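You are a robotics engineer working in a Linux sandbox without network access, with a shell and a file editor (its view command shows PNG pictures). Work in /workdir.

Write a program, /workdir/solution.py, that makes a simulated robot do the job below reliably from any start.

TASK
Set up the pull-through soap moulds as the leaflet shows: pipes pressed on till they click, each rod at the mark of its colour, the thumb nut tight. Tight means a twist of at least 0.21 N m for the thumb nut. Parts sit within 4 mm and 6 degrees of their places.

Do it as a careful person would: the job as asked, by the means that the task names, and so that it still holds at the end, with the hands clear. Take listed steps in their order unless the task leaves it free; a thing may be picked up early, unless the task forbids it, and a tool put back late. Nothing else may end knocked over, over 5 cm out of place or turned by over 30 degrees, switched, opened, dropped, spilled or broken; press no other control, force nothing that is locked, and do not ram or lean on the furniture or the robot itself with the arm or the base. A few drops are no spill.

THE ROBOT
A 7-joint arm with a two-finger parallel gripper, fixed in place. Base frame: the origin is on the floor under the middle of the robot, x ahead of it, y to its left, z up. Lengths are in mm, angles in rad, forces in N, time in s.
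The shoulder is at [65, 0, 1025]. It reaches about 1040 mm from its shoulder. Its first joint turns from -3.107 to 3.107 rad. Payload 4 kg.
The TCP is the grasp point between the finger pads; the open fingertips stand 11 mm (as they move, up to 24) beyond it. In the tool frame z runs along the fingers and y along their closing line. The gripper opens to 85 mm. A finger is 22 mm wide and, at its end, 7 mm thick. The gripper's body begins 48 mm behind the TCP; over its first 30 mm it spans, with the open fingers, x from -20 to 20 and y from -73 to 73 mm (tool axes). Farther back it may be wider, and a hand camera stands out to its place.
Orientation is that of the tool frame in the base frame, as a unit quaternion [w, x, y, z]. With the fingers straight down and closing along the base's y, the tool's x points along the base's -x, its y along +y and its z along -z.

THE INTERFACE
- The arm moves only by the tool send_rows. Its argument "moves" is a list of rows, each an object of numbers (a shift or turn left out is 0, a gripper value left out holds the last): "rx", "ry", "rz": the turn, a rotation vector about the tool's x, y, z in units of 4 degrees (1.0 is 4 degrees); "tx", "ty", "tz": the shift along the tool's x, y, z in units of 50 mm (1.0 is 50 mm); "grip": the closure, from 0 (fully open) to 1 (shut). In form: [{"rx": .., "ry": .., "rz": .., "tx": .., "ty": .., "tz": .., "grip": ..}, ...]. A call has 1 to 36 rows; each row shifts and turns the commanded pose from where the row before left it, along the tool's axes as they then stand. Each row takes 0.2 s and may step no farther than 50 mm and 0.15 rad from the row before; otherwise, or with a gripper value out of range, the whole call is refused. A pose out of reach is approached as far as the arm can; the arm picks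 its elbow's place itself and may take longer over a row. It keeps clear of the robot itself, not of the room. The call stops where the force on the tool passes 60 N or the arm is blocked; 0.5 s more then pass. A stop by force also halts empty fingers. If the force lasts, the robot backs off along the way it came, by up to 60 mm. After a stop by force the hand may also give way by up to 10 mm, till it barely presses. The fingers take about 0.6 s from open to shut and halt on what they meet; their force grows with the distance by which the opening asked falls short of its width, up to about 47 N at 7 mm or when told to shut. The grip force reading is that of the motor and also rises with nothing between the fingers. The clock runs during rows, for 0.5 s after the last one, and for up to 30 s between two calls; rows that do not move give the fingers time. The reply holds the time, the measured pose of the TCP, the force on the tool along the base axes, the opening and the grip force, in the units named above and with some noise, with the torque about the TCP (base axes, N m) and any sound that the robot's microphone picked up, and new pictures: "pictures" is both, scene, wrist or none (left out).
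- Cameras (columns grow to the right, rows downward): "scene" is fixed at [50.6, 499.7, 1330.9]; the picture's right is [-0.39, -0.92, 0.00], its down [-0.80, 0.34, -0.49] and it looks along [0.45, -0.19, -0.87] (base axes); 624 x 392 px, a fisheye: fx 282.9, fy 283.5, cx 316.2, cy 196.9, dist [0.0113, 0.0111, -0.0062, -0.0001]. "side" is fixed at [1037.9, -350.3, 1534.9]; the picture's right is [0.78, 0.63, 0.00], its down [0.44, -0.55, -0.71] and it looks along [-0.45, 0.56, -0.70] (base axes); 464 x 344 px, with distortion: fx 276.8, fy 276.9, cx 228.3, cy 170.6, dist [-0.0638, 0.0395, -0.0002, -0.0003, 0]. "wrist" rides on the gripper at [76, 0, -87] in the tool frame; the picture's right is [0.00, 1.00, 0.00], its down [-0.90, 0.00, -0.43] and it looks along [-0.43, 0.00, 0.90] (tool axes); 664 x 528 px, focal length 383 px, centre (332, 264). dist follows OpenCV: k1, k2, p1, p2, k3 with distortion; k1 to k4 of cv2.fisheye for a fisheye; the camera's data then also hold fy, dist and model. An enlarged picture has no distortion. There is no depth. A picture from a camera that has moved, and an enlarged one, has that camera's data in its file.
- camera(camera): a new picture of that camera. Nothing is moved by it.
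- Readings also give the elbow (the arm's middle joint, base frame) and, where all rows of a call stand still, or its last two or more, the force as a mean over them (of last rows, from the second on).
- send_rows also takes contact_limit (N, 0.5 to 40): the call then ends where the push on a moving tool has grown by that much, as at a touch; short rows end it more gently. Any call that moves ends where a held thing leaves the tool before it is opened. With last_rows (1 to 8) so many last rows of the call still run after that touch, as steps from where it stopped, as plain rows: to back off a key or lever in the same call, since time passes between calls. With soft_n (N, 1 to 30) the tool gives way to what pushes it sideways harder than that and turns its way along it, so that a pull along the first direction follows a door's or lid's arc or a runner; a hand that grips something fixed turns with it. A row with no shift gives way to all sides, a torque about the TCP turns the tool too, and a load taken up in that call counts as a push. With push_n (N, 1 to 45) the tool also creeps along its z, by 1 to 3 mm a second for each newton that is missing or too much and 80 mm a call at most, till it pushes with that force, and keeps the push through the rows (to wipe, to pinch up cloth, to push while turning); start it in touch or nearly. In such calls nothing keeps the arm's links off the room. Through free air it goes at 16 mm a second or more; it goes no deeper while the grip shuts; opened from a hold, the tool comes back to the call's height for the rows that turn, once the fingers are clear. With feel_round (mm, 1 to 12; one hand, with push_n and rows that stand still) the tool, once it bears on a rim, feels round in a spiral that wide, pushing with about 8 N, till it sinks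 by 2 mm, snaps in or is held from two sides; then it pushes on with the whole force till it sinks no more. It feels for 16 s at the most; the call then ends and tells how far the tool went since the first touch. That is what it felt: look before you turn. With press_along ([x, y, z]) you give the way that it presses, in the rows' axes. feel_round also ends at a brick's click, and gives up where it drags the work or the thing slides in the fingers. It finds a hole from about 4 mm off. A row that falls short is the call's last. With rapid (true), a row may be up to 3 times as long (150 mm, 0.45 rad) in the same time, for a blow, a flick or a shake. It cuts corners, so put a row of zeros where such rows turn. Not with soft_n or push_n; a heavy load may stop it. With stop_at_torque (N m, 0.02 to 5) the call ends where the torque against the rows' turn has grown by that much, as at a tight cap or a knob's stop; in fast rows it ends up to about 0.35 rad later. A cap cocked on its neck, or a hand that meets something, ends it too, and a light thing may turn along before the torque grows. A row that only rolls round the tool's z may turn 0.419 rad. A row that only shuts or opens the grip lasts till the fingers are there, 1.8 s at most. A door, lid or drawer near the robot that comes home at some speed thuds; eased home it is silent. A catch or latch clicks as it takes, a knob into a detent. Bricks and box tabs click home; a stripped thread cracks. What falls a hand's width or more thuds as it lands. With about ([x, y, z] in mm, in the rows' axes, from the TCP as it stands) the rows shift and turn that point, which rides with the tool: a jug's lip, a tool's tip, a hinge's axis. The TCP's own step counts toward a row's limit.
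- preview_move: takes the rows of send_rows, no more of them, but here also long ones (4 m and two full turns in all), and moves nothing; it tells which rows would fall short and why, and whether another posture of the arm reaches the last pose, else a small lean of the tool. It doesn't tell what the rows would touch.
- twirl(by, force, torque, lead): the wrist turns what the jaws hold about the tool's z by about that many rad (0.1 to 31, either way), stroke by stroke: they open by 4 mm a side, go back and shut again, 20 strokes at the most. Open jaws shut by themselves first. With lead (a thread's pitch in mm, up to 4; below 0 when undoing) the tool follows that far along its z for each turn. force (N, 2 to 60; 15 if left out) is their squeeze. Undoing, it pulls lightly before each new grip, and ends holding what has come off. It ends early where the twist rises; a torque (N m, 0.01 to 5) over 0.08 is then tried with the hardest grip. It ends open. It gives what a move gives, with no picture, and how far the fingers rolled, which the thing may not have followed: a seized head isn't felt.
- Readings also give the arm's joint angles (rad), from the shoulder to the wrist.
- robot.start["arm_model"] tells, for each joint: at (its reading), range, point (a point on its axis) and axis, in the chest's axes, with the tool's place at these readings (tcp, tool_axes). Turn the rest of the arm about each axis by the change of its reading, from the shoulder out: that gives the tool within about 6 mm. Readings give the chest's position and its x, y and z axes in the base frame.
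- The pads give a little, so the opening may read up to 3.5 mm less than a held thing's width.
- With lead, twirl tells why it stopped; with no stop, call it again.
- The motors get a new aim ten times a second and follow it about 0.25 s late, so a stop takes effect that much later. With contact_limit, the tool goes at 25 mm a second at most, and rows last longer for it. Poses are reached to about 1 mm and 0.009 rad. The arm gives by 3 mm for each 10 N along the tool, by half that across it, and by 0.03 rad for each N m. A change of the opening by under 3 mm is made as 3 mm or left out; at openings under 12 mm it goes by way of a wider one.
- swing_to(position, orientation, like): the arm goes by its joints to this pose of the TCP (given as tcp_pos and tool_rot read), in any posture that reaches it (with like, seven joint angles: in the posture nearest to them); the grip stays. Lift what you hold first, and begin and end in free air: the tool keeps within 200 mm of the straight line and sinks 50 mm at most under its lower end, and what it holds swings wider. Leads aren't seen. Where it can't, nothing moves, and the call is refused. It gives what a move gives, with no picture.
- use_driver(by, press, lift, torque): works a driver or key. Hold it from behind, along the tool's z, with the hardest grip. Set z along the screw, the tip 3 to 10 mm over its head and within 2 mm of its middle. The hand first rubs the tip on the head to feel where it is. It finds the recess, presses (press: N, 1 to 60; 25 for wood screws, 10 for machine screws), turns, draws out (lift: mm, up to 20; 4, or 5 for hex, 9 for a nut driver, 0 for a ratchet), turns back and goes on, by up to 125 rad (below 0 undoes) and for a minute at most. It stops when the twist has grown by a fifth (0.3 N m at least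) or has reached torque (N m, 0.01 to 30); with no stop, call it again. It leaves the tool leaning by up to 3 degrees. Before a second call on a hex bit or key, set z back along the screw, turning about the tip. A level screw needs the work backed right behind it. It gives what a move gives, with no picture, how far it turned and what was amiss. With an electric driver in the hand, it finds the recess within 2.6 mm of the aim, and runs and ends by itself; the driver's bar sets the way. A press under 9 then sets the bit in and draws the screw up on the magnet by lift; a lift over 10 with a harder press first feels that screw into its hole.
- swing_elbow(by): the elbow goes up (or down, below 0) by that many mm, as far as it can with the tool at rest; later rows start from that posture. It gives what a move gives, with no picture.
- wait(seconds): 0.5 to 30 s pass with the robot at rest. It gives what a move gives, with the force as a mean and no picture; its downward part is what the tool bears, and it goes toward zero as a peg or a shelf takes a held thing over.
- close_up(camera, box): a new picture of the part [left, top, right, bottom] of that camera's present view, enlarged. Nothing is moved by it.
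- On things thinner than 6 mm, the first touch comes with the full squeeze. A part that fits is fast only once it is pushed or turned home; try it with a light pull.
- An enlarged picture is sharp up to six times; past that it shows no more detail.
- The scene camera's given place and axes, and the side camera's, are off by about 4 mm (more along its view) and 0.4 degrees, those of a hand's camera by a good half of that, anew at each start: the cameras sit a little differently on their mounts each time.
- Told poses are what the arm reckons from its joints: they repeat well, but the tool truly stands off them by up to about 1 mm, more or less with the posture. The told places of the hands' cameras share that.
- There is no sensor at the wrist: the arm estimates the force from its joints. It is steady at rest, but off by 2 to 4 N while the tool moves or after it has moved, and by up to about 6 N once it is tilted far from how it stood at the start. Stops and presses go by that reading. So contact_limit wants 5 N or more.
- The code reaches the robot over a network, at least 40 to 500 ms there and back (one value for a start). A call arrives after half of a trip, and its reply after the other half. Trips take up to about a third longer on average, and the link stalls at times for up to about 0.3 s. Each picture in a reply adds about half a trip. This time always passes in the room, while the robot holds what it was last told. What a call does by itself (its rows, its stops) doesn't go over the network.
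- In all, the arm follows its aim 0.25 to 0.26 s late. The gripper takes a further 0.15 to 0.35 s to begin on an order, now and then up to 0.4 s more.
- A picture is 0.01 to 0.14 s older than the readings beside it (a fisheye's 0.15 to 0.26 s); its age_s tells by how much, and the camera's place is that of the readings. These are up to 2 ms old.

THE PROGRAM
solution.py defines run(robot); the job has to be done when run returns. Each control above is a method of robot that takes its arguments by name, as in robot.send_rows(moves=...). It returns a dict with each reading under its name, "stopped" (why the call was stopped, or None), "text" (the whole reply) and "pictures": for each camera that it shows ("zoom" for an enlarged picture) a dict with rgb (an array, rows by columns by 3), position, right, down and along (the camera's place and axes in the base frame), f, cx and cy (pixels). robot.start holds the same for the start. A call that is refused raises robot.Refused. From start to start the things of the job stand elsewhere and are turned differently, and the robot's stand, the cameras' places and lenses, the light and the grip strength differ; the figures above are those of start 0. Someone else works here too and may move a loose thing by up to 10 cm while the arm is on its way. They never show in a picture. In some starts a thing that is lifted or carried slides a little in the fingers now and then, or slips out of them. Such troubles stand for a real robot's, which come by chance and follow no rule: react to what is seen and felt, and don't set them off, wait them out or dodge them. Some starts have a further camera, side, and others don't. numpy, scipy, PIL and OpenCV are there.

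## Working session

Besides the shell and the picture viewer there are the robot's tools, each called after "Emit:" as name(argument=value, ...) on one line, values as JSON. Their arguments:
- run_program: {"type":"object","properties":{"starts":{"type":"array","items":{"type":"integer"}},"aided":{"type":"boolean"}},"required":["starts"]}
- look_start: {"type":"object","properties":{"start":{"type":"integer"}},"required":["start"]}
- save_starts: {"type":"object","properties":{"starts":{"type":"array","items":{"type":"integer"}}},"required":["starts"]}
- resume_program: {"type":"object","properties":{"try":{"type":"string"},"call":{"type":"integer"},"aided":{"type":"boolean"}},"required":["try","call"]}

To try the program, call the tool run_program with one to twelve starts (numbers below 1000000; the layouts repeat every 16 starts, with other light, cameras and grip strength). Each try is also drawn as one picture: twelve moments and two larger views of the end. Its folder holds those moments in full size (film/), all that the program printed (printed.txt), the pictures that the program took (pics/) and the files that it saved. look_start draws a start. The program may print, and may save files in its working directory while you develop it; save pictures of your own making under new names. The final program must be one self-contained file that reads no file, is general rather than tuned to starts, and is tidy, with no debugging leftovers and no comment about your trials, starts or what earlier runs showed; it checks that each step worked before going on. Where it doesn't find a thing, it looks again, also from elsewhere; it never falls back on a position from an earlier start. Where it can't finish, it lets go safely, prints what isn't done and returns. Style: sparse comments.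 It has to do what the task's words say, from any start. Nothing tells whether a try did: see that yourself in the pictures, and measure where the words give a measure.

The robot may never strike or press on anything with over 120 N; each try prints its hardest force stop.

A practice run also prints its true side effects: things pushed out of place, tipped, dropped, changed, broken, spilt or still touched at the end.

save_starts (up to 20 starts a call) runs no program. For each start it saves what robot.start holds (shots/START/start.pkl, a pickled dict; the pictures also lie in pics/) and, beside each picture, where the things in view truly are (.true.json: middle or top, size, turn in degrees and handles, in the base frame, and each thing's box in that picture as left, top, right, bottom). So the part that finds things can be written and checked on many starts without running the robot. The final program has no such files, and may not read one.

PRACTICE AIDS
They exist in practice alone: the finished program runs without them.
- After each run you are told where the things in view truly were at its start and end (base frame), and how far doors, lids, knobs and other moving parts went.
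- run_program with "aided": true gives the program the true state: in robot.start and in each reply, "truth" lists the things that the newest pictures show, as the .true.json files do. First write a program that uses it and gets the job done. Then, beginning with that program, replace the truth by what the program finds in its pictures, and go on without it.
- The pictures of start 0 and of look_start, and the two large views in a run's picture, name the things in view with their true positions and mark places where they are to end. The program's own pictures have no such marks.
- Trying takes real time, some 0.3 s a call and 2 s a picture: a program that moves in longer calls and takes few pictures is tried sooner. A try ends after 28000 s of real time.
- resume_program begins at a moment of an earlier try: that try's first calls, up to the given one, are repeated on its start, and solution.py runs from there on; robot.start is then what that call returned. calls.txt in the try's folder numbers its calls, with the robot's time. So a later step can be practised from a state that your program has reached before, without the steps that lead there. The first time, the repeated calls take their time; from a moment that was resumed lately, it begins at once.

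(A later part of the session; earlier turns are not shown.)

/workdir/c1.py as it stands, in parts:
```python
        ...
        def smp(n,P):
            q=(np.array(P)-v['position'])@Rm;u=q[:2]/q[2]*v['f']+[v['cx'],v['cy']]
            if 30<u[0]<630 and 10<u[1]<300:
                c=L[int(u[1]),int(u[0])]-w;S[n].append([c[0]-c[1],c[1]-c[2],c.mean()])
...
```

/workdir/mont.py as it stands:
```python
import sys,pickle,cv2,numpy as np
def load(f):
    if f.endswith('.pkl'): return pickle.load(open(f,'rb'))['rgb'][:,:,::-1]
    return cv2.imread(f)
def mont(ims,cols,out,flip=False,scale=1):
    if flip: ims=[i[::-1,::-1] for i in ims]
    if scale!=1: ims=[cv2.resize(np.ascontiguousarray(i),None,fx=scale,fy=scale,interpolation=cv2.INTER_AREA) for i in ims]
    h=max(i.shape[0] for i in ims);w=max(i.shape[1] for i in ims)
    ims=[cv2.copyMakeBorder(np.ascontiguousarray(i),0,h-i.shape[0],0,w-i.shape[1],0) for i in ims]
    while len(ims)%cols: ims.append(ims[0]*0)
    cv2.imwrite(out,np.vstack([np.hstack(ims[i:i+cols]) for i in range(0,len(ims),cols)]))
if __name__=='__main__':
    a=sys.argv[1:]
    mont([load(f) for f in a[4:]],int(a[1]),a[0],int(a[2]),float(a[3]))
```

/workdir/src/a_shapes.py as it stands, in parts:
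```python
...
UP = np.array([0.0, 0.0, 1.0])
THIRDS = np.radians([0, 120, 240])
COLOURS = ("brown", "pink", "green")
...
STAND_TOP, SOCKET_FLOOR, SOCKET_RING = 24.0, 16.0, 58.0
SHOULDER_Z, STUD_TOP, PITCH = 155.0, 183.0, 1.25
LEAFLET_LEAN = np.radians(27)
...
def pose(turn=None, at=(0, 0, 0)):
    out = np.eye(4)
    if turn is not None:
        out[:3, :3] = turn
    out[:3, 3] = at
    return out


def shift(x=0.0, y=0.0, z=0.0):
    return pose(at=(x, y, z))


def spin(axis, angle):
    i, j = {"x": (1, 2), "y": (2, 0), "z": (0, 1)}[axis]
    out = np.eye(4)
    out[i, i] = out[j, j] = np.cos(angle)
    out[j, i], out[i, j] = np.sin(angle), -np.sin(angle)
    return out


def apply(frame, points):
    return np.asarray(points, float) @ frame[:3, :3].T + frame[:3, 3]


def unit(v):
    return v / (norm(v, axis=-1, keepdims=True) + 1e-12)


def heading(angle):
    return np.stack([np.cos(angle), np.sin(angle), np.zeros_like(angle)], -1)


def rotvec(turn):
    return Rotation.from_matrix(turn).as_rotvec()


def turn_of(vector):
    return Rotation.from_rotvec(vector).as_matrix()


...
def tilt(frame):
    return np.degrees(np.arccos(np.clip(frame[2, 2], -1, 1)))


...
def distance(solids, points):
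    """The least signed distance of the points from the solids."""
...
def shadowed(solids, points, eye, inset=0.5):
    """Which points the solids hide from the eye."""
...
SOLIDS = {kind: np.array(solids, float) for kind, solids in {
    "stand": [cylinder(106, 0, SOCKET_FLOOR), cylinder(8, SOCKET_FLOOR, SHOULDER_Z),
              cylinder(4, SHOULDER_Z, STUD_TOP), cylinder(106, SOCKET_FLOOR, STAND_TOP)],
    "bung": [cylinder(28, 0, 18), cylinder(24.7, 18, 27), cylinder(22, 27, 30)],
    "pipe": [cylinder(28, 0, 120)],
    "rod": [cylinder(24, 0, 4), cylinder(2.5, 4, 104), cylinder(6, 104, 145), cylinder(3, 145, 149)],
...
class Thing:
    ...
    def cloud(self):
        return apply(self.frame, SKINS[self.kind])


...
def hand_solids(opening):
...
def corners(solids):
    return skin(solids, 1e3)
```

View /workdir/v/dv.png

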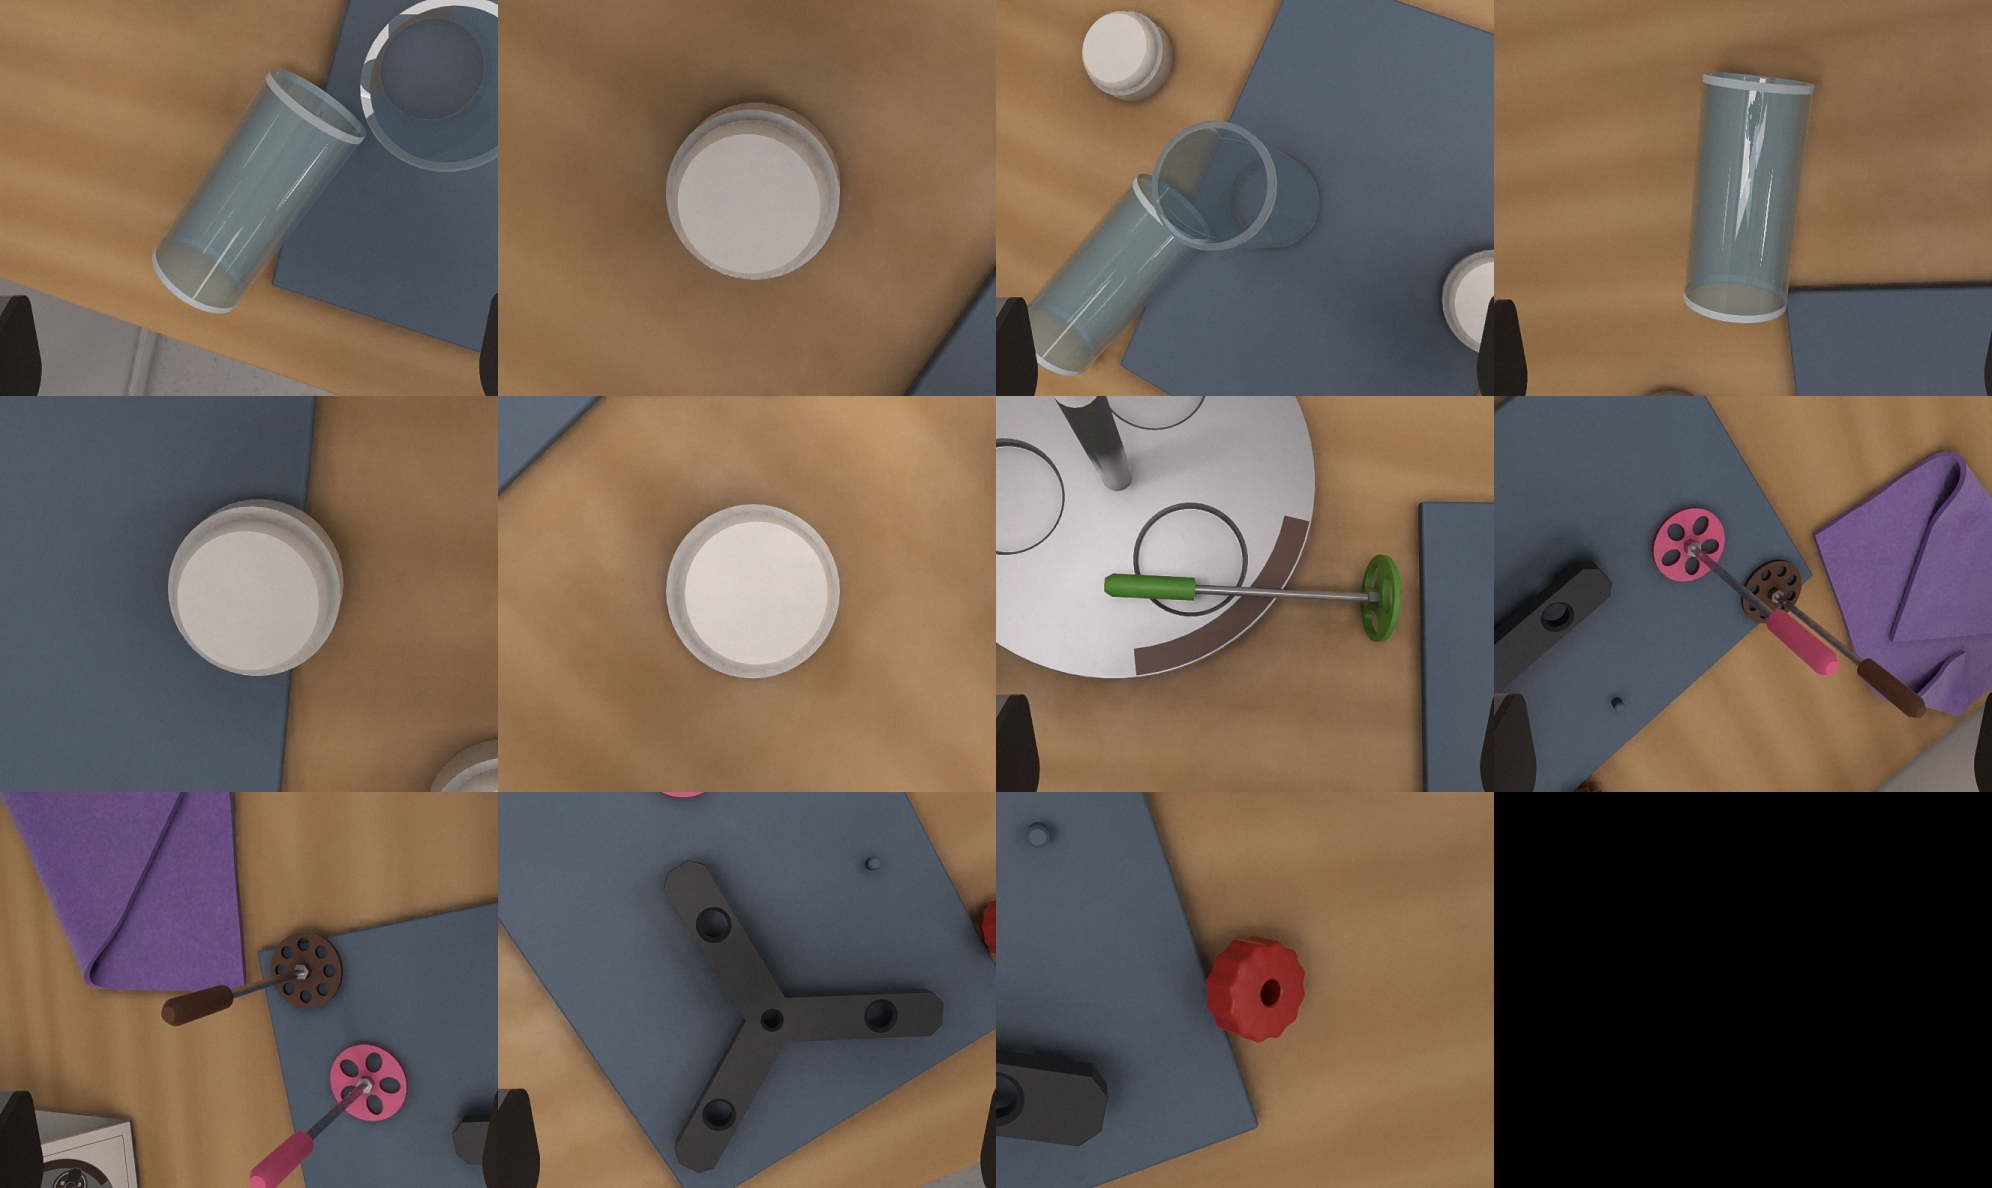

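```bash
cd /workdir && cat > src/c_vision.py <<'E'


# ---------------------------------------------------------------- how the parts look

def ring(radius, z, x=0.0, around=0.0, span=np.pi):
    """Points along an edge, each with the edge's direction."""
    count = int(np.clip(span * radius / 2, 10, 60))
    angles = around + np.linspace(-span, span, 2 * count + 1)[1::2]
    return np.c_[radius * heading(angles) + (x, 0, z), heading(angles + np.pi / 2)]


def stroke(a, b, step=5.0):
    points = np.linspace(a, b, max(int(norm(np.subtract(b, a)) / step), 2) + 2)[1:-1]
    return np.c_[points, np.tile(unit(np.subtract(b, a)), (len(points), 1))]


def thrice(*edges):
    rows = np.vstack(edges)
    return np.vstack([apply(spin("z", a), rows.reshape(-1, 3)).reshape(rows.shape) for a in THIRDS])


def yoke_arm(z):
    path = [(8, 12, z), (84.5, 12, z), (92, 4.5, z), (92, -4.5, z), (84.5, -12, z), (8, -12, z)]
    return np.vstack([stroke(a, b) for a, b in zip(path, path[1:])])


MARK_SPAN = np.radians(36)
MARK_POINTS = 98 * heading(np.linspace(-0.5, 0.5, 5)) + UP * STAND_TOP
SHEET = [(-210, -297, 0), (-210, 0, 0), (210, 0, 0), (210, -297, 0)]
EDGES = {kind: np.vstack(edges) for kind, edges in {
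    "stand": [ring(106, STAND_TOP), ring(106, 0), ring(8, SHOULDER_Z), ring(3, STUD_TOP),
              thrice(ring(30.5, STAND_TOP, SOCKET_RING)[::2], ring(28.5, 22, SOCKET_RING)[::2],
                     ring(91, STAND_TOP, span=MARK_SPAN)[::2],
                     *(stroke(91 * heading(a) + UP * STAND_TOP, 105 * heading(a) + UP * STAND_TOP, 2.5)
                       for a in (-MARK_SPAN, MARK_SPAN)))],
    "bung": [ring(22, 30), ring(24.7, 27)[::2], ring(28, 18), ring(28, 1)],
    "pipe": [ring(r, z) for r in (24.7, 28) for z in (0, 120)] + [ring(28, 4), ring(28, 116)],
    "rod": [ring(24, 0), ring(24, 4), ring(6, 104), ring(3, 149)],
    "yoke": [ring(6, 12), thrice(yoke_arm(0), yoke_arm(12), ring(9, 12, SOCKET_RING))],
    "nut": [ring(16, 20), ring(16, 7), ring(4.4, 20), ring(4.4, 0), ring(9, 0)],
    "leaflet": [stroke(SHEET[k - 1], SHEET[k], 10) for k in range(4)],
}.items()}
TUBES = {"stand": [(8, 40, SHOULDER_Z), (4, SHOULDER_Z, 181)], "bung": [(28, 1, 18)],
         "pipe": [(27.6, 4, 116)], "rod": [(2.5, 10, 104), (6, 104, 145)], "nut": [(16.2, 7, 20)]}

# Red over green, green over blue and brightness, as logs against the bench's wood; then the spreads.
HUES = {"wood": (0, 0, -0.1, 0.09, 0.12, 0.45), "white": (-0.2, -0.33, 0.3, 0.08, 0.1, 0.35),
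        "blue": (-0.34, -0.43, -0.15, 0.08, 0.1, 0.35), "dark": (-0.21, -0.35, -0.85, 0.08, 0.1, 0.35),
        "red": (0.75, -0.26, -0.5, 0.2, 0.12, 0.5), "pink": (0.55, -0.64, -0.1, 0.18, 0.14, 0.5),
        "green": (-0.62, 0.45, -0.45, 0.2, 0.22, 0.5), "brown": (0.14, -0.14, -0.85, 0.11, 0.12, 0.3),
        "purple": (0.03, -0.81, -0.2, 0.14, 0.16, 0.5)}
UNSEEN = len(HUES)


def paint(kind, colour):
    """Groups of points on a thing with the hues expected there; the first point is its anchor."""
    def axis(*zs):
        return np.outer(zs, UP)
    return {
        "stand": [(np.vstack([UP * STAND_TOP, ring(80, STAND_TOP)[::7, :3]]), ("white", "dark", "blue")),
                  *((apply(spin("z", a), MARK_POINTS), COLOURS) for a in THIRDS)],
        "bung": [(np.vstack([axis(24), ring(17, 24)[::4, :3]]), ("white",))],
        "pipe": [(axis(60, 15, 30, 45, 75, 90, 105), ("blue", "white"))],
        "rod": [(axis(125, 112, 138), (colour,)), (ring(21.5, 2)[::5, :3], (colour,))],
        "yoke": [(thrice([(10, 0, 12), (30, 0, 12), (42, 0, 12), (78, 0, 12)]), ("dark",))],
        "nut": [(np.vstack([axis(11), ring(11, 14)[::3, :3]]), ("red",))],
        "leaflet": [(np.c_[np.linspace(0, 400, 9) % 420 - 210 * np.r_[0, np.ones(8)], np.full(9, -4), np.zeros(9)], ("white",)),
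                    (np.array([(x, y, 0) for x in (-206, 206) for y in (-30, -80, -130)]), ("white",)),
                    (stroke((-200, 12, 0), (200, 12, 0), 50)[:, :3], ("wood",))],
    }[kind]


# The ways a thing comes to rest: tilt, height of its anchor over the bench, step and period of its turn.
RESTS = {
    "stand": [(0, STAND_TOP, 8, 120)],
    "bung": [(0, 28, 1, 1), (180, 10, 1, 1), (90, 30, 20, 360)],
    "pipe": [(0, 65, 1, 1), (90, 31, 9, 180)],
    "rod": [(0, 130, 1, 1), (97, 9, 4, 360), (86, 31, 4, 360)],
    "yoke": [(0, 30, 4, 120), (0, 16, 4, 120)],
    "nut": [(0, 16, 1, 1), (35, 14, 45, 360), (180, 12, 1, 1), (90, 18, 30, 360)],
    "leaflet": [(LEAFLET_LEAN - 90, 4, 2, 360)],
}


def outline(kind, frame, eye):
    """The points and directions of those edges that face the eye."""
    eye = apply(inv(frame), eye)
    edges = [EDGES[kind]]
    for radius, z0, z1 in TUBES.get(kind, []):
        if norm(eye[:2]) > radius + 25:
            for side in (-1, 1):
                foot = radius * heading(np.arctan2(eye[1], eye[0]) + side * np.arccos(radius / norm(eye[:2])))
                edges.append(stroke(foot + UP * z0, foot + UP * z1, 3.0))
    edges = np.vstack(edges)
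    edges = edges[~shadowed(SOLIDS[kind][:3 if kind == "stand" else None], edges[:, :3], eye)]
    return apply(frame, edges[:, :3]), edges[:, 3:] @ frame[:3, :3].T


# ---------------------------------------------------------------- pictures

class Lens:
    """What the pictures of the hand camera share: its error of place, and the wood's colour."""

    def __init__(self):
        self.error = np.eye(4)
        self.woods = []


def camera_of(picture):
    axes = np.c_[picture["right"], picture["down"], picture["along"]]
    return pose(Rotation.from_matrix(axes).as_matrix(), picture["position"])


class View:
    def __init__(self, picture, tool, opening, lens):
        self.told, self.tool, self.opening, self.lens = camera_of(picture), tool, opening, lens
        self.focal = picture["f"]
        self.centre = np.array([picture["cx"], picture["cy"]]) - 0.5
        self.rgb = cv2.GaussianBlur(picture["rgb"].astype(np.float32), (0, 0), 0.7 * (self.focal / 383) ** 0.4)
        self.size = np.array(self.rgb.shape[1::-1])
        dx, dy = (cv2.Sobel(self.rgb, -1, *order, scale=1 / 8) for order in ((1, 0), (0, 1)))
        xx, yy, xy = (dx * dx).sum(2), (dy * dy).sum(2), (dx * dy).sum(2)
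        self.grain = np.sqrt(np.median(xx + yy)) + 0.1
        field = np.dstack([xx - yy, 2 * xy]) / (xx + yy + (3 * self.grain) ** 2)[..., None]
        self.edges = cv2.GaussianBlur(field, (0, 0), 1.6 * self.focal / 383)
        self.labels = self.sort_hues()
        for solid in hand_solids(opening)[:8]:
            self.cover(apply(tool, corners(solid[None])))

    def sort_hues(self):
        log = np.log(cv2.GaussianBlur(self.rgb, (0, 0), 0.7) + 4)
        hue = np.dstack([log[..., 0] - log[..., 1], log[..., 1] - log[..., 2], log.mean(2)])
        woody = (abs(hue - (0.27, 0.5, 5.0)) < (0.17, 0.3, 1.0)).all(2)
        if woody.mean() > 0.1 or not self.lens.woods:
            self.lens.woods.append(np.median(hue[woody], 0) if woody.any() else np.array([0.25, 0.37, 4.8]))
        hue -= np.r_[np.median(self.lens.woods, 0)[:2], self.lens.woods[-1][2]].astype(np.float32)
        table = np.array(list(HUES.values()), np.float32)
        return np.argmin([(((hue - row[:3]) / row[3:]) ** 2).sum(2) for row in table], 0).astype(np.uint8)

    @property
    def camera(self):
        return self.told @ self.lens.error

    def project(self, points):
        """Pixels, and the points in the camera's frame."""
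        local = apply(inv(self.camera), points)
        return local[..., :2] / np.maximum(local[..., 2:], 1) * self.focal + self.centre, local

    def cover(self, points):
        pixels, local = self.project(points)
        if (local[:, 2] > 15).sum() > 2:
            cv2.fillConvexPoly(self.labels, cv2.convexHull(pixels[local[:, 2] > 15].astype(np.int32)), UNSEEN)

    def cells(self, points):
        """Row, column and hue under each point."""
        pixels = np.rint(self.project(points)[0]).astype(int)
        inside = np.clip(pixels, 0, self.size - 1)
        row, column = inside[..., 1], inside[..., 0]
        return row, column, np.where((pixels == inside).all(-1), self.labels[row, column], UNSEEN)

    def normals(self, points, directions):
        along = unit(self.project(points + directions)[0] - self.project(points)[0])
        return along[:, ::-1] * (1, -1)

    def visible(self, thing, others):
        eye = self.camera[:3, 3]
        points, directions = outline(thing.kind, thing.frame, eye)
        pixels = self.project(points)[0]
        keep = ((pixels > 3) & (pixels < self.size - 4)).all(1)
        screens = [(hand_solids(self.opening)[:9], self.tool)]
        screens += [(SOLIDS[t.kind], t.frame) for t in others
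                    if t is not thing and norm(t.middle - thing.middle) < 330]
        for solids, frame in screens:
            keep[keep] = ~shadowed(solids, apply(inv(frame), points[keep]), apply(inv(frame), eye))
        return points[keep], directions[keep]

    def measure(self, points, directions, reach):
        """Per point: how far the nearest clear edge is off (mm), its strength, and the edge's normal."""
        pixels, local = self.project(points)
        normals, scale = self.normals(points, directions), self.focal / local[:, 2:]
        width = np.maximum(reach * scale, 1.5)
        steps = np.arange(-int(2 * width.max()) - 4, int(2 * width.max()) + 5) / 2
        grid = (pixels[:, None] + steps[:, None] * normals[:, None]).astype(np.float32)
        slide = normals[:, None, ::-1].astype(np.float32) * np.float32((1, -1))
        profile = sum(cv2.remap(self.rgb, grid + k * slide, None, cv2.INTER_CUBIC,
                                borderMode=cv2.BORDER_REPLICATE) for k in (-1.2, 0, 1.2)) / 3
        slope = norm(profile[:, 2:] - profile[:, :-2], axis=2) / self.grain
        before, here, after = slope[:, :-2], slope[:, 1:-1], slope[:, 2:]
        steps = steps[2:-2]
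        merit = np.sqrt(here) * np.exp(-(steps / width) ** 2)
        merit *= (here >= before) & (here > after) & (abs(steps) <= width)
        pick = np.arange(len(points)), merit.argmax(1)
        bend = np.minimum(before[pick] - 2 * here[pick] + after[pick], -1e-6)
        offset = steps[pick[1]] + np.clip((before[pick] - after[pick]) / bend / 4, -0.25, 0.25)
        strength = (merit[pick] > 0) * here[pick] ** 2 / (here[pick] ** 2 + 6)
        across = np.c_[normals, -(normals * local[:, :2]).sum(1) / local[:, 2]]
        return offset / scale[:, 0], strength, across, local


# ---------------------------------------------------------------- fitting and finding

FREE = (30, 30, 6, 8, 8, 30)
FLAT = (30, 30, 3, 0.02, 0.02, 30)


def refine(thing, views, others=(), slack=FREE, about=None, reaches=(5, 4, 3, 2, 1.5, 1, 1), lens=None):
    """Fits the thing's edges to the pictures and scores the fit.

    slack: how far it may shift (mm) and turn (degrees) in the frame `about`.
    With a lens, the camera's error of place is fitted too.
    """
    about = shift(*thing.middle) if about is None else about
    spread = np.r_[slack, [3, 3, 4, 0.3, 0.3, 0.3] if lens else []]
    spread = spread * np.resize([1, 1, 1, *np.radians([1, 1, 1])], len(spread))
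    moved = np.zeros(len(spread))
    for reach in reaches:
        matrix, pull = np.diag(spread ** -2.0), -moved / spread ** 2
        support = count = 0
        for view in views:
            points, directions = view.visible(thing, others)
            if len(points) < 6:
                continue
            offset, strength, across, local = view.measure(points, directions, reach)
            normal = across @ (about[:3, :3].T @ view.camera[:3, :3]).T
            rows = np.c_[normal, np.cross(apply(inv(about), points), normal), -across, -np.cross(local, across)]
            rows = rows[:, :len(spread)]
            noise = np.hypot(0.3, 0.5 * local[:, 2] / view.focal)
            weight = strength / (1 + (offset / np.maximum(noise, reach / 3)) ** 2) / noise ** 2 / 4
            matrix += rows.T * weight @ rows
            pull += rows.T * weight @ offset
            support += (strength / (1 + (offset / noise / 1.5) ** 4)).sum()
            count += len(points)
        step = np.linalg.solve(matrix, pull)
        moved += step
        thing.frame = about @ pose(turn_of(step[3:6]), step[:3]) @ inv(about) @ thing.frame
        if lens:
            lens.error = lens.error @ pose(turn_of(step[9:]), step[6:9])
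    thing.score = support / (count + 10)
    return thing.score


def hue_share(views, points, hues):
    """The share of the sightings of the points (last axis but one) that show these hues."""
    wanted = np.array([name in hues for name in HUES] + [False])
    hits = seen = 0
    for view in views:
        labels = view.cells(points)[2]
        hits, seen = hits + wanted[labels].sum(-1), seen + (labels != UNSEEN).sum(-1)
    return hits / (seen + 0.01)


def hue_match(kind, colour, frame, views, shifts=np.zeros((1, 3))):
    return np.mean([hue_share(views, apply(frame, points) + shifts[:, None], hues)
                    for points, hues in paint(kind, colour)], 0)


def edge_match(kind, frame, shifts, views):
    total = count = 0
    for view in views:
        if (view.cells(frame[:3, 3] + shifts[0] + UP * np.array([[0], [60]]))[2] == UNSEEN).all():
            continue
        points, directions = (a[::3] for a in outline(kind, frame, view.camera[:3, 3] - shifts[0]))
        x, y = view.normals(points + shifts[0], directions).T
        row, column, labels = view.cells(points + shifts[:, None])
        fits = (view.edges[row, column] * np.c_[x * x - y * y, 2 * x * y]).sum(-1)
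        total, count = total + (fits * (labels != UNSEEN)).sum(1), count + (labels != UNSEEN).sum(1)
    return total / (count + 15) + np.zeros(len(shifts))


def search(kind, colour, views, spots, others, wanted=1):
    """The best matches for such a thing, at rest over some of the spots."""
    (anchor, *_), hues = paint(kind, colour)[0]
    guesses = []
    for lean, height, step, period in RESTS[kind]:
        places = spots + UP * height
        places = places[hue_share(views, places[:, None], hues) > 0.4]
        rest = []
        for turn in np.radians(np.arange(0, period, step)):
            frame = spin("z", turn) @ spin("x", np.radians(lean)) @ shift(*-anchor)
            match = hue_match(kind, colour, frame, views, places)
            left, match = places[match > 0.55], match[match > 0.55]
            tiles = np.floor(left[:, :2] / 64) @ (1, 1000)
            for tile in np.unique(tiles):
                here = left[tiles == tile]
                scores = edge_match(kind, frame, here, views) * match[tiles == tile]
                rest.append((scores.max(), shift(*here[scores.argmax()]) @ frame))
        guesses += sorted(rest, key=lambda g: -g[0])[:4 * wanted + 2]
    found = [Thing(kind, frame, colour) for _, frame in guesses]
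    for thing in found:
        refine(thing, views, others, FLAT if kind == "stand" else FREE)
        thing.score *= hue_match(kind, colour, thing.frame, views)[0]
    chosen = []
    for thing in sorted(found, key=lambda t: -t.score):
        if len(chosen) < wanted and not any(overlap(thing, t) for t in [*others, *chosen]):
            chosen.append(thing)
    return chosen


def overlap(a, b):
    core = a.middle + 0.7 * (a.cloud() - a.middle)
    return distance(SOLIDS[b.kind], apply(inv(b.frame), core)) < -1.5
E
sed -i 's/^LEAFLET_LEAN = .*/LEAFLET_LEAN = 27.0/' src/a_shapes.py
cat > lab.py <<'E'
import pickle,sys,time,glob
for f in sorted(glob.glob('/workdir/src/*.py')): exec(compile(open(f).read(),f,'exec'))
from mont import mont
np.set_printoptions(precision=1,suppress=True,linewidth=170)
def load(s):
    D=pickle.load(open(f'/workdir/data/{s}.pkl','rb'));lens=Lens();V={}
    for v in D['views']: V.setdefault(v['tag'],[]).append(View(v,v['tool'],v['w'],lens));V[v['tag']][-1].pt=v['pt']
    return D,V,lens
PAL=np.array([(60,130,190),(255,255,255),(200,120,40),(50,50,50),(0,0,230),(180,105,255),(0,200,0),(20,50,100),(160,0,120),(0,255,255)],np.uint8)
def draw(v,things,others=None,crop=None):
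    im=v.rgb[:,:,::-1].astype(np.uint8).copy()
    for t in things:
        for u in v.project(v.visible(t,things if others is None else others)[0])[0]: cv2.circle(im,tuple(int(a*16) for a in u),15,(255,0,0) if t.kind!='pipe' else (0,0,255),-1,cv2.LINE_AA,4)
    return im
E
cat > t1.py <<'E'
from lab import *
ims=[]
for s in (16,18,20,23,25,29):
    t=time.time();D,V,lens=load(s);print(s,time.time()-t,np.round(np.array(lens.woods)[:,2],2).tolist(),D['start']['chest position'] if 'chest position' in D['start'] else '',[round(v.grain,2) for v in (V['survey'][2],V['cal'][0])])
    ims+=[PAL[V['survey'][k].labels] for k in (1,3,-2)]+[PAL[V['cal'][2].labels]]
mont(ims,4,'v/a.png',False,.6)
E
python t1.py
```

```text
16 4.061544179916382 [5.079999923706055, 4.96999979019165, 5.050000190734863, 5.0, 4.940000057220459, 5.059999942779541, 4.800000190734863, 4.880000114440918, 4.860000133514404, 4.75, 4.829999923706055, 4.840000152587891, 4.760000228881836, 4.849999904632568, 4.820000171661377, 4.710000038146973, 4.670000076293945, 4.78000020980835, 4.789999961853027, 4.880000114440918, 4.880000114440918, 4.889999866485596, 4.679999828338623] [-0.1, 0.0, 1024.8] [np.float32(1.88), np.float32(1.21)]
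18 4.0861804485321045 [4.900000095367432, 4.900000095367432, 4.880000114440918, 4.78000020980835, 4.800000190734863, 4.829999923706055, 4.710000038146973, 4.739999771118164, 4.739999771118164, 4.699999809265137, 4.610000133514404, 4.610000133514404, 4.639999866485596, 4.599999904632568, 4.619999885559082, 4.699999809265137, 4.639999866485596, 4.590000152587891, 4.760000228881836, 4.670000076293945, 4.679999828338623, 4.659999847412109, 4.71999979019165] [0.1, 0.0, 1024.8] [np.float32(2.62), np.float32(1.86)]
20 4.022216320037842 [4.789999961853027, 4.820000171661377, 4.880000114440918, 4.869999885559082, 4.96999979019165, 4.880000114440918, 4.880000114440918, 4.940000057220459, 4.880000114440918, 4.75, 4.849999904632568, 4.739999771118164, 4.829999923706055, 4.789999961853027, 4.820000171661377, 4.840000152587891, 4.920000076293945, 4.769999980926514, 4.809999942779541, 4.789999961853027, 4.789999961853027, 4.849999904632568, 4.860000133514404, 4.769999980926514] [0.1, 0.1, 1024.7] [np.float32(2.19), np.float32(1.7)]
23 3.8809421062469482 [5.050000190734863, 5.079999923706055, 4.940000057220459, 5.059999942779541, 5.039999961853027, 4.989999771118164, 5.070000171661377, 4.940000057220459, 4.900000095367432, 4.889999866485596, 4.929999828338623, 4.789999961853027, 4.889999866485596, 4.71999979019165, 4.739999771118164, 4.840000152587891, 4.809999942779541, 4.820000171661377, 4.860000133514404, 4.869999885559082, 4.849999904632568, 4.880000114440918, 4.78000020980835, 4.849999904632568] [0.1, -0.0, 1025.0] [np.float32(1.63), np.float32(1.13)]
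25 4.0470452308654785 [5.119999885559082, 5.050000190734863, 5.039999961853027, 5.050000190734863, 5.03000020980835, 5.070000171661377, 4.980000019073486, 4.929999828338623, 4.900000095367432, 4.920000076293945, 5.019999980926514, 4.929999828338623, 4.869999885559082, 4.900000095367432, 4.880000114440918, 4.820000171661377, 4.869999885559082, 4.889999866485596, 4.989999771118164, 4.880000114440918, 4.940000057220459, 4.909999847412109, 4.829999923706055, 4.980000019073486] [-0.1, -0.0, 1024.9] [np.float32(2.54), np.float32(1.93)]
29 3.883970022201538 [4.920000076293945, 4.849999904632568, 4.880000114440918, 4.760000228881836, 4.860000133514404, 4.940000057220459, 4.940000057220459, 4.710000038146973, 4.78000020980835, 4.78000020980835, 4.78000020980835, 4.809999942779541, 4.789999961853027, 4.710000038146973, 4.78000020980835, 4.840000152587891, 4.630000114440918, 4.75, 4.730000019073486, 4.769999980926514, 4.869999885559082, 4.739999771118164, 4.760000228881836] [-0.1, 0.1, 1024.5] [np.float32(2.39), np.float32(1.67)]
```

View /workdir/v/a.png

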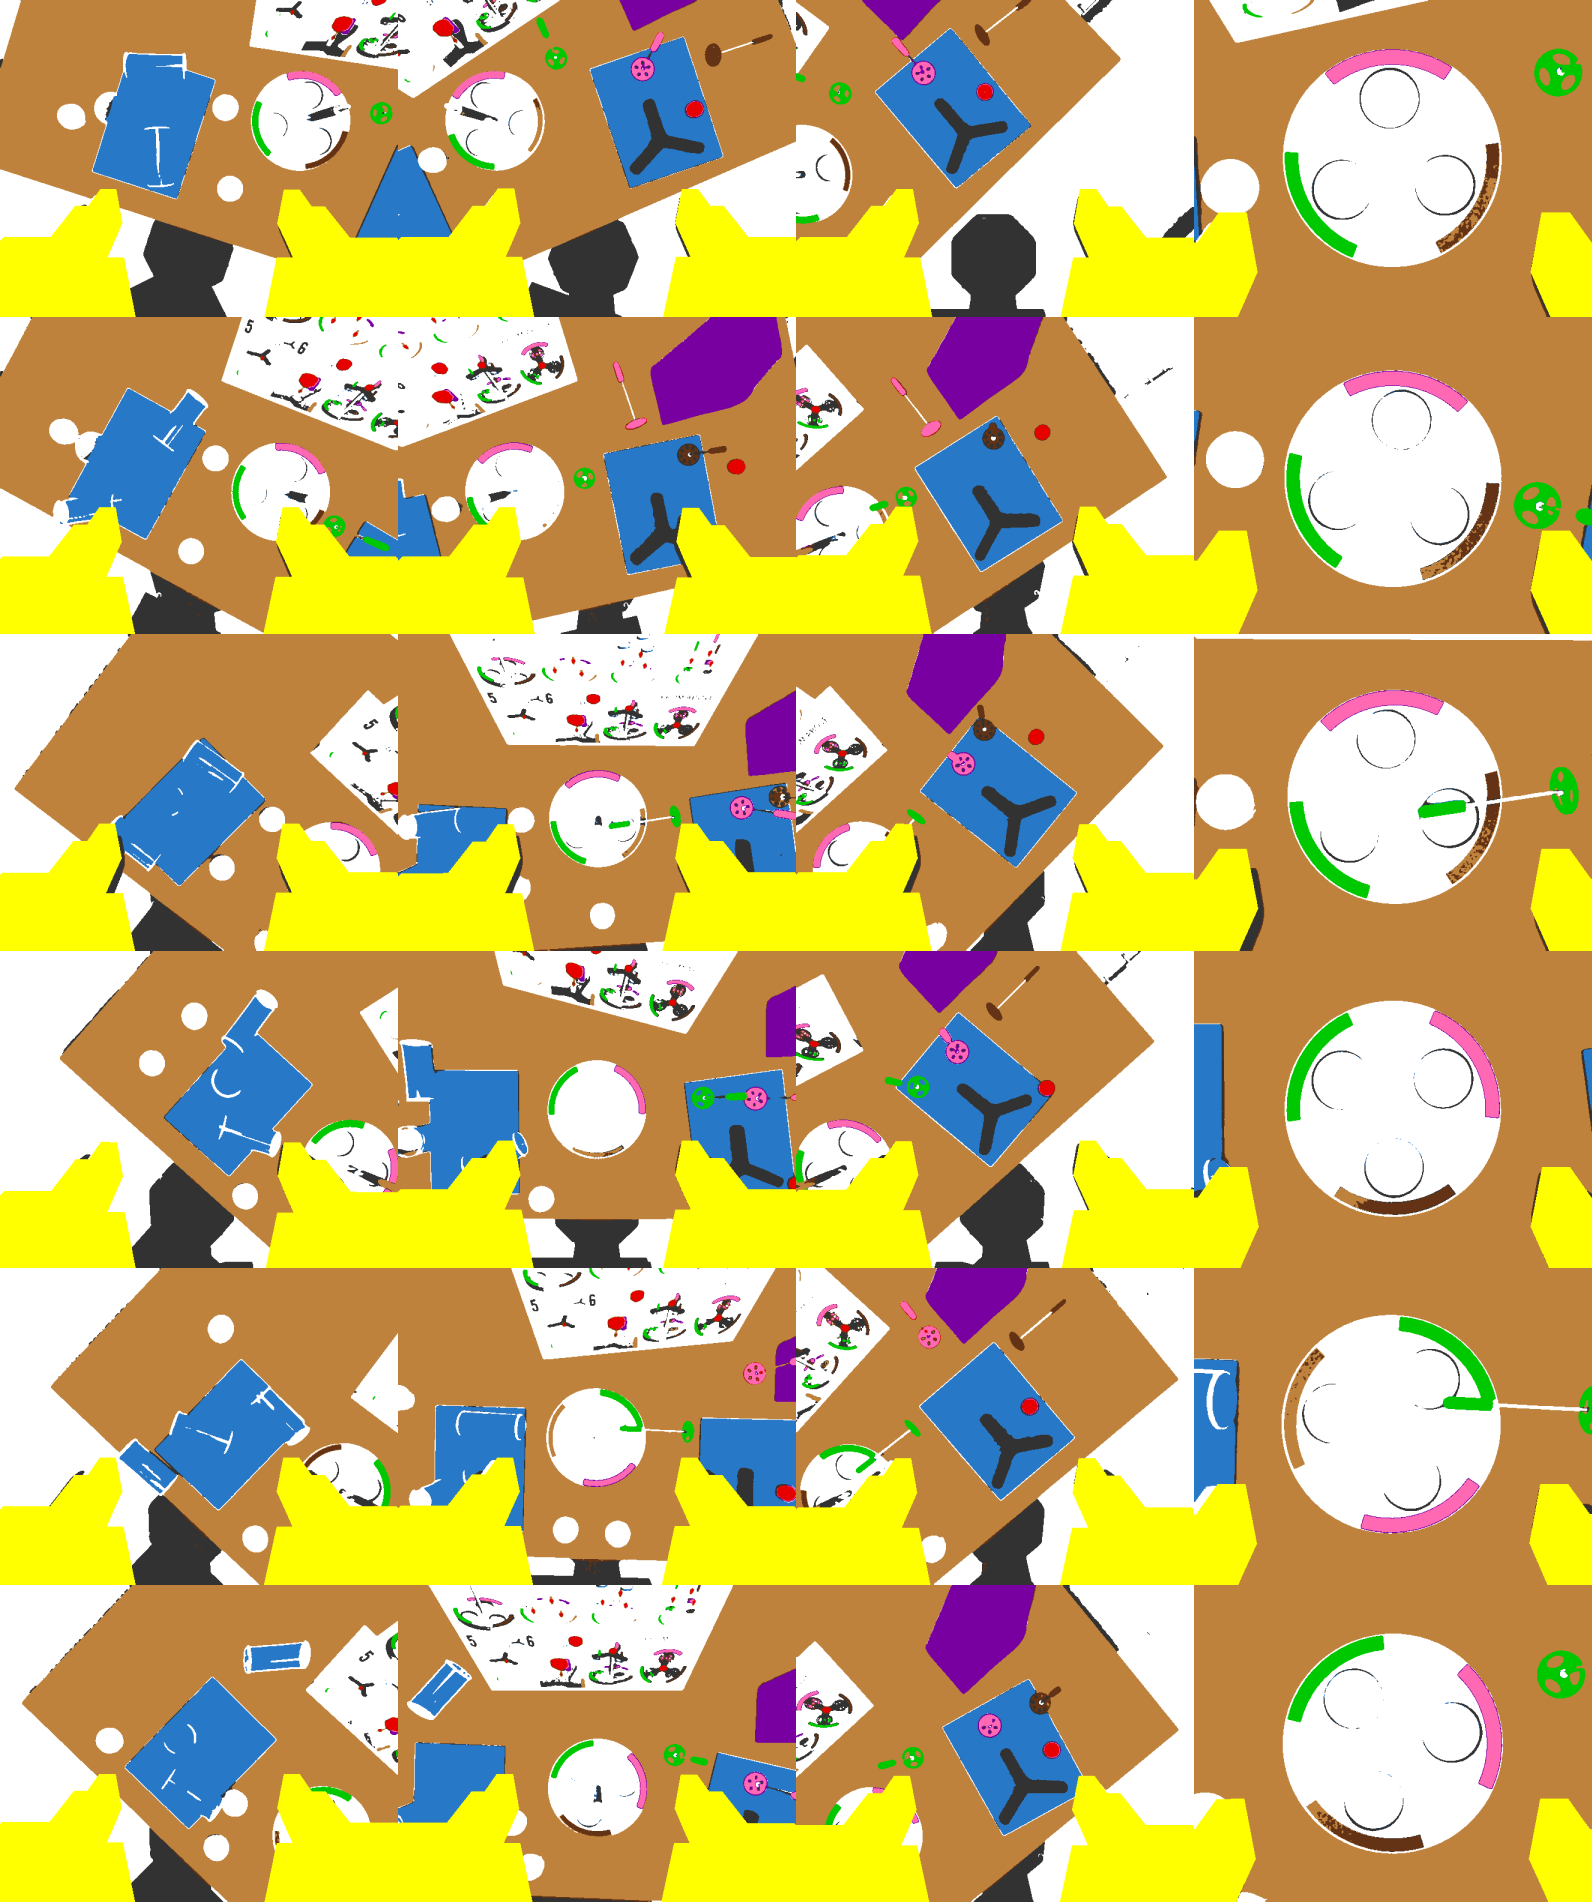

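```bash
cd /workdir && python - <<'E'
import re
s=open('src/c_vision.py').read()
s=s.replace('''"purple": (0.03, -0.81, -0.2, 0.14, 0.16, 0.5)}''','''"tan": (0.02, -0.25, -0.35, 0.06, 0.06, 0.25), "purple": (0.03, -0.81, -0.2, 0.14, 0.16, 0.5)}''')
s=s.replace('''MARK_POINTS), COLOURS) for''','''MARK_POINTS), (*COLOURS, "tan")) for''')
s=s.replace('''(np.c_[np.linspace(0, 400, 9) % 420 - 210 * np.r_[0, np.ones(8)], np.full(9, -4), np.zeros(9)], ("white",)),''','''(np.array([(x, -4, 0) for x in (0, -200, -130, -60, 60, 130, 200)]), ("white",)),''')
s+='''

def bench_spots(views, level):
    """A grid over the bench, and which of its spots show bare wood."""
    grid = np.mgrid[-400:1150:4, -1100:1100:4].transpose(1, 2, 0)
    spots = np.dstack([grid, np.full(grid.shape[:2], level)])
    bare = hue_share(views, spots[:, :, None], ("wood",)) > 0.3
    solid = cv2.morphologyEx(bare.astype(np.uint8), cv2.MORPH_OPEN, np.ones((7, 7)))
    top = np.zeros_like(solid)
    if solid.any():
        cv2.fillConvexPoly(top, cv2.convexHull(cv2.findNonZero(solid)), 1)
    return spots[top > 0], bare[top > 0]
'''
open('src/c_vision.py','w').write(s)
s=open('lab.py').read().replace("(160,0,120)","(100,120,160),(160,0,120)")
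open('lab.py','w').write(s)
E
cat > t2.py <<'E'
from lab import *
for s in map(int,sys.argv[1:]):
    D,V,lens=load(s);S=V['survey'];t0=time.time()
    spots,bare=bench_spots(S,740.)
    st=search('stand','',S,spots,[])[0];t1=time.time()
    tr=[t for t in D['truth'] if t['name']=='column stand'][0]
    a=st.frame[:3,3]-[*tr['centre'][:2],740];sc=st.score
    refine(st,S+V['cal'],slack=FLAT,reaches=(6,5,4,3,2,1.5,1,1),lens=lens)
    print(s,len(spots),'%.1fs'%(t1-t0),a,'%.2f'%sc,'cal',st.frame[:3,3]-[*tr['centre'][:2],740],'%.2f'%st.score,'yaw',round((np.degrees(np.arctan2(st.frame[1,0],st.frame[0,0]))-tr['yaw']-90+60)%120-60,1),lens.error[:3,3],np.degrees(rotvec(lens.error[:3,:3])).round(2).tolist(),flush=True)
    pickle.dump((st.frame,lens.error),open(f'data/cal{s}.pkl','wb'))
E
export OMP_NUM_THREADS=1 OPENBLAS_NUM_THREADS=1; python t2.py 16 17 18 19 20 21 22 23 > o1.txt 2>&1 & python t2.py 24 25 26 27 28 29 30 31 > o2.txt 2>&1; wait; cat o1.txt o2.txt
```

```text
16 45097 3.6s [-2.3 -0.   2. ] 0.52 cal [-0.7  0.6  2. ] 0.84 yaw -0.5 [0.9 0.5 0.6] [0.16, 0.1, -0.3]
17 57684 5.7s [ 1.8 -0.8  2.8] 0.62 cal [0.6 0.3 0.9] 0.83 yaw -0.1 [-2.9  0.3  2.4] [-0.02, 0.23, 0.35]
18 54668 4.5s [-2.5  0.8  2.6] 0.65 cal [0.5 0.1 1.4] 0.80 yaw -0.0 [ 1.  -1.7 -1.5] [0.17, 0.0, 0.06]
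19 41952 3.2s [-0.9 -2.  -0.3] 0.72 cal [-0.2 -0.3  1.3] 0.82 yaw -0.1 [ 1.  -1.5 -3.7] [0.01, -0.11, -0.16]
20 59047 5.5s [-3.5 -0.9 -1.2] 0.61 cal [ 0.4 -0.4 -4.1] 0.60 yaw 0.5 [-1.2 -1.1 -0.4] [0.38, 0.02, -0.16]
21 42797 3.5s [3.7 0.8 1. ] 0.76 cal [ 0.6 -0.1  1.9] 0.82 yaw -0.5 [-1.2  0.5 -0.3] [-0.24, 0.03, -0.25]
22 43077 3.2s [-2.2  1.1 -0.9] 0.76 cal [-0.2  0.3  1.3] 0.85 yaw 0.2 [ 0.   0.9 -2.8] [0.16, 0.22, 0.2]
23 50954 4.6s [ 0.7  0.1 -0.3] 0.75 cal [-0.2 -0.2  0.7] 0.82 yaw 0.0 [ 1.2  1.6 -2. ] [0.1, -0.04, -0.01]
24 54440 5.3s [-2.8  2.7  0.8] 0.56 cal [-1.7  1.  -0.5] 0.80 yaw 0.5 [ 0.9  0.7 -1. ] [0.29, 0.07, -0.07]
25 54593 5.4s [1.8 2.1 2.2] 0.75 cal [-0.5 -0.1  1.5] 0.80 yaw 0.0 [1.7 2.1 2. ] [-0.04, 0.07, 0.35]
26 48520 4.3s [-0.8 -0.6  2.4] 0.71 cal [ 0.7 -0.4  1.8] 0.81 yaw -0.2 [-0.6 -1.2 -1.5] [-0.0, 0.09, 0.19]
27 49396 4.1s [-1.1  2.2 -7.1] 0.70 cal [0.5 0.2 1.2] 0.83 yaw -0.0 [ 1.3 -0.4 -8.2] [-0.12, 0.12, 0.27]
28 48132 4.4s [ 0.6 -0.8 -1.6] 0.76 cal [-0.6 -0.6  1.4] 0.81 yaw 0.4 [-1.2  0.3 -2.9] [-0.06, 0.08, -0.17]
29 59838 5.7s [-1.1 -0.9  6.5] 0.74 cal [-0.  -0.6  0.8] 0.84 yaw 0.4 [-0.1 -0.3  4.9] [0.15, 0.01, 0.15]
30 58332 5.2s [-2.9 -1.6  2.7] 0.60 cal [0.6 0.  1.2] 0.84 yaw 0.0 [-2.  -2.8  0.3] [0.09, -0.04, 0.01]
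31 54786 5.0s [-2.1 -0.3 -1.7] 0.77 cal [0.3 0.1 1.2] 0.85 yaw -0.1 [-0.4 -2.1 -5.9] [0.01, -0.1, -0.11]
```

```bash
cd /workdir && cat > t3.py <<'E'
from lab import *
NAME={'bung':'pipe bung','pipe':'clear pipe','yoke':'three-armed yoke','nut':'thumb nut','leaflet':'pull-through mould leaflet'}
for s in map(int,sys.argv[1:]):
    D,V,lens=load(s);S=V['survey'];t0=time.time()
    fr,lens.error=pickle.load(open(f'data/cal{s}.pkl','rb'))
    if s==20: lens.error[2,3]=-5;fr[2,3]=741
    st=Thing('stand',fr);refine(st,S+V['cal'],slack=FLAT,reaches=(3,2,1.5,1,1),lens=lens)
    spots,bare=bench_spots(S,740.);things=[st];out=[]
    for kind,col,n in [('leaflet','',1),('yoke','',1),('bung','',3),('rod','pink',1),('rod','green',1),('rod','brown',1),('nut','',1),('pipe','',3)]:
        t1=time.time();F=search(kind,col,S,spots,things,n+1)
        o=f'{col[:1]}{kind}({time.time()-t1:.0f}s)'
        for t in F[:n]:
            tr=min([x for x in D['truth'] if x['name']==NAME.get(kind,col+' pull rod')],key=lambda x:norm(x['centre']-t.middle))
            e=norm(t.middle-tr['centre'])-(23 if kind=='yoke' else 0);dt=min(abs(tilt(t.frame)-tr['tilt']),abs(180-tilt(t.frame)-tr['tilt']) if kind=='pipe' else 999)
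            o+=f' {t.score:.2f}'+(f'[!{e:.0f}mm {dt:.0f}d]' if (abs(e)>3.5 or dt>5) and kind!='leaflet' else '')
            if kind=='leaflet':
                o+=f' {90-tilt(t.frame):.1f} {t.middle-tr["centre"]} z{t.frame[2,3]:.0f}'
                for v in S: v.cover(t.cloud())
        if len(F)<n: o+=' MISSING'
        if len(F)>n: o+=f'/{F[n].score:.2f}'
        things+=F[:n];out.append(o)
    print(s,' '.join(out),flush=True)
    pickle.dump(([(t.kind,t.frame,t.colour) for t in things],lens.error),open(f'data/found{s}.pkl','wb'))
E
cat > par.sh <<'E'
export OMP_NUM_THREADS=1 OPENBLAS_NUM_THREADS=1; python $1 16 17 18 19 20 21 22 23 > o1.txt 2>&1 & python $1 24 25 26 27 28 29 30 31 > o2.txt 2>&1; wait; cat o1.txt o2.txt
E
OMP_NUM_THREADS=1 python t3.py 17
```

```text
17 leaflet(42s) 0.95 29.6 [-21.3  -1.6   1.4] z746/0.95 yoke(3s) 0.85[!-4mm 0d]/0.31 bung(7s) 0.80[!10mm 177d] 0.75 0.73/0.32 prod(1s) 0.88 grod(3s) 0.74 brod(0s) 0.41 nut(2s) 0.82 pipe(13s) 0.80 0.76 0.56/0.31
```

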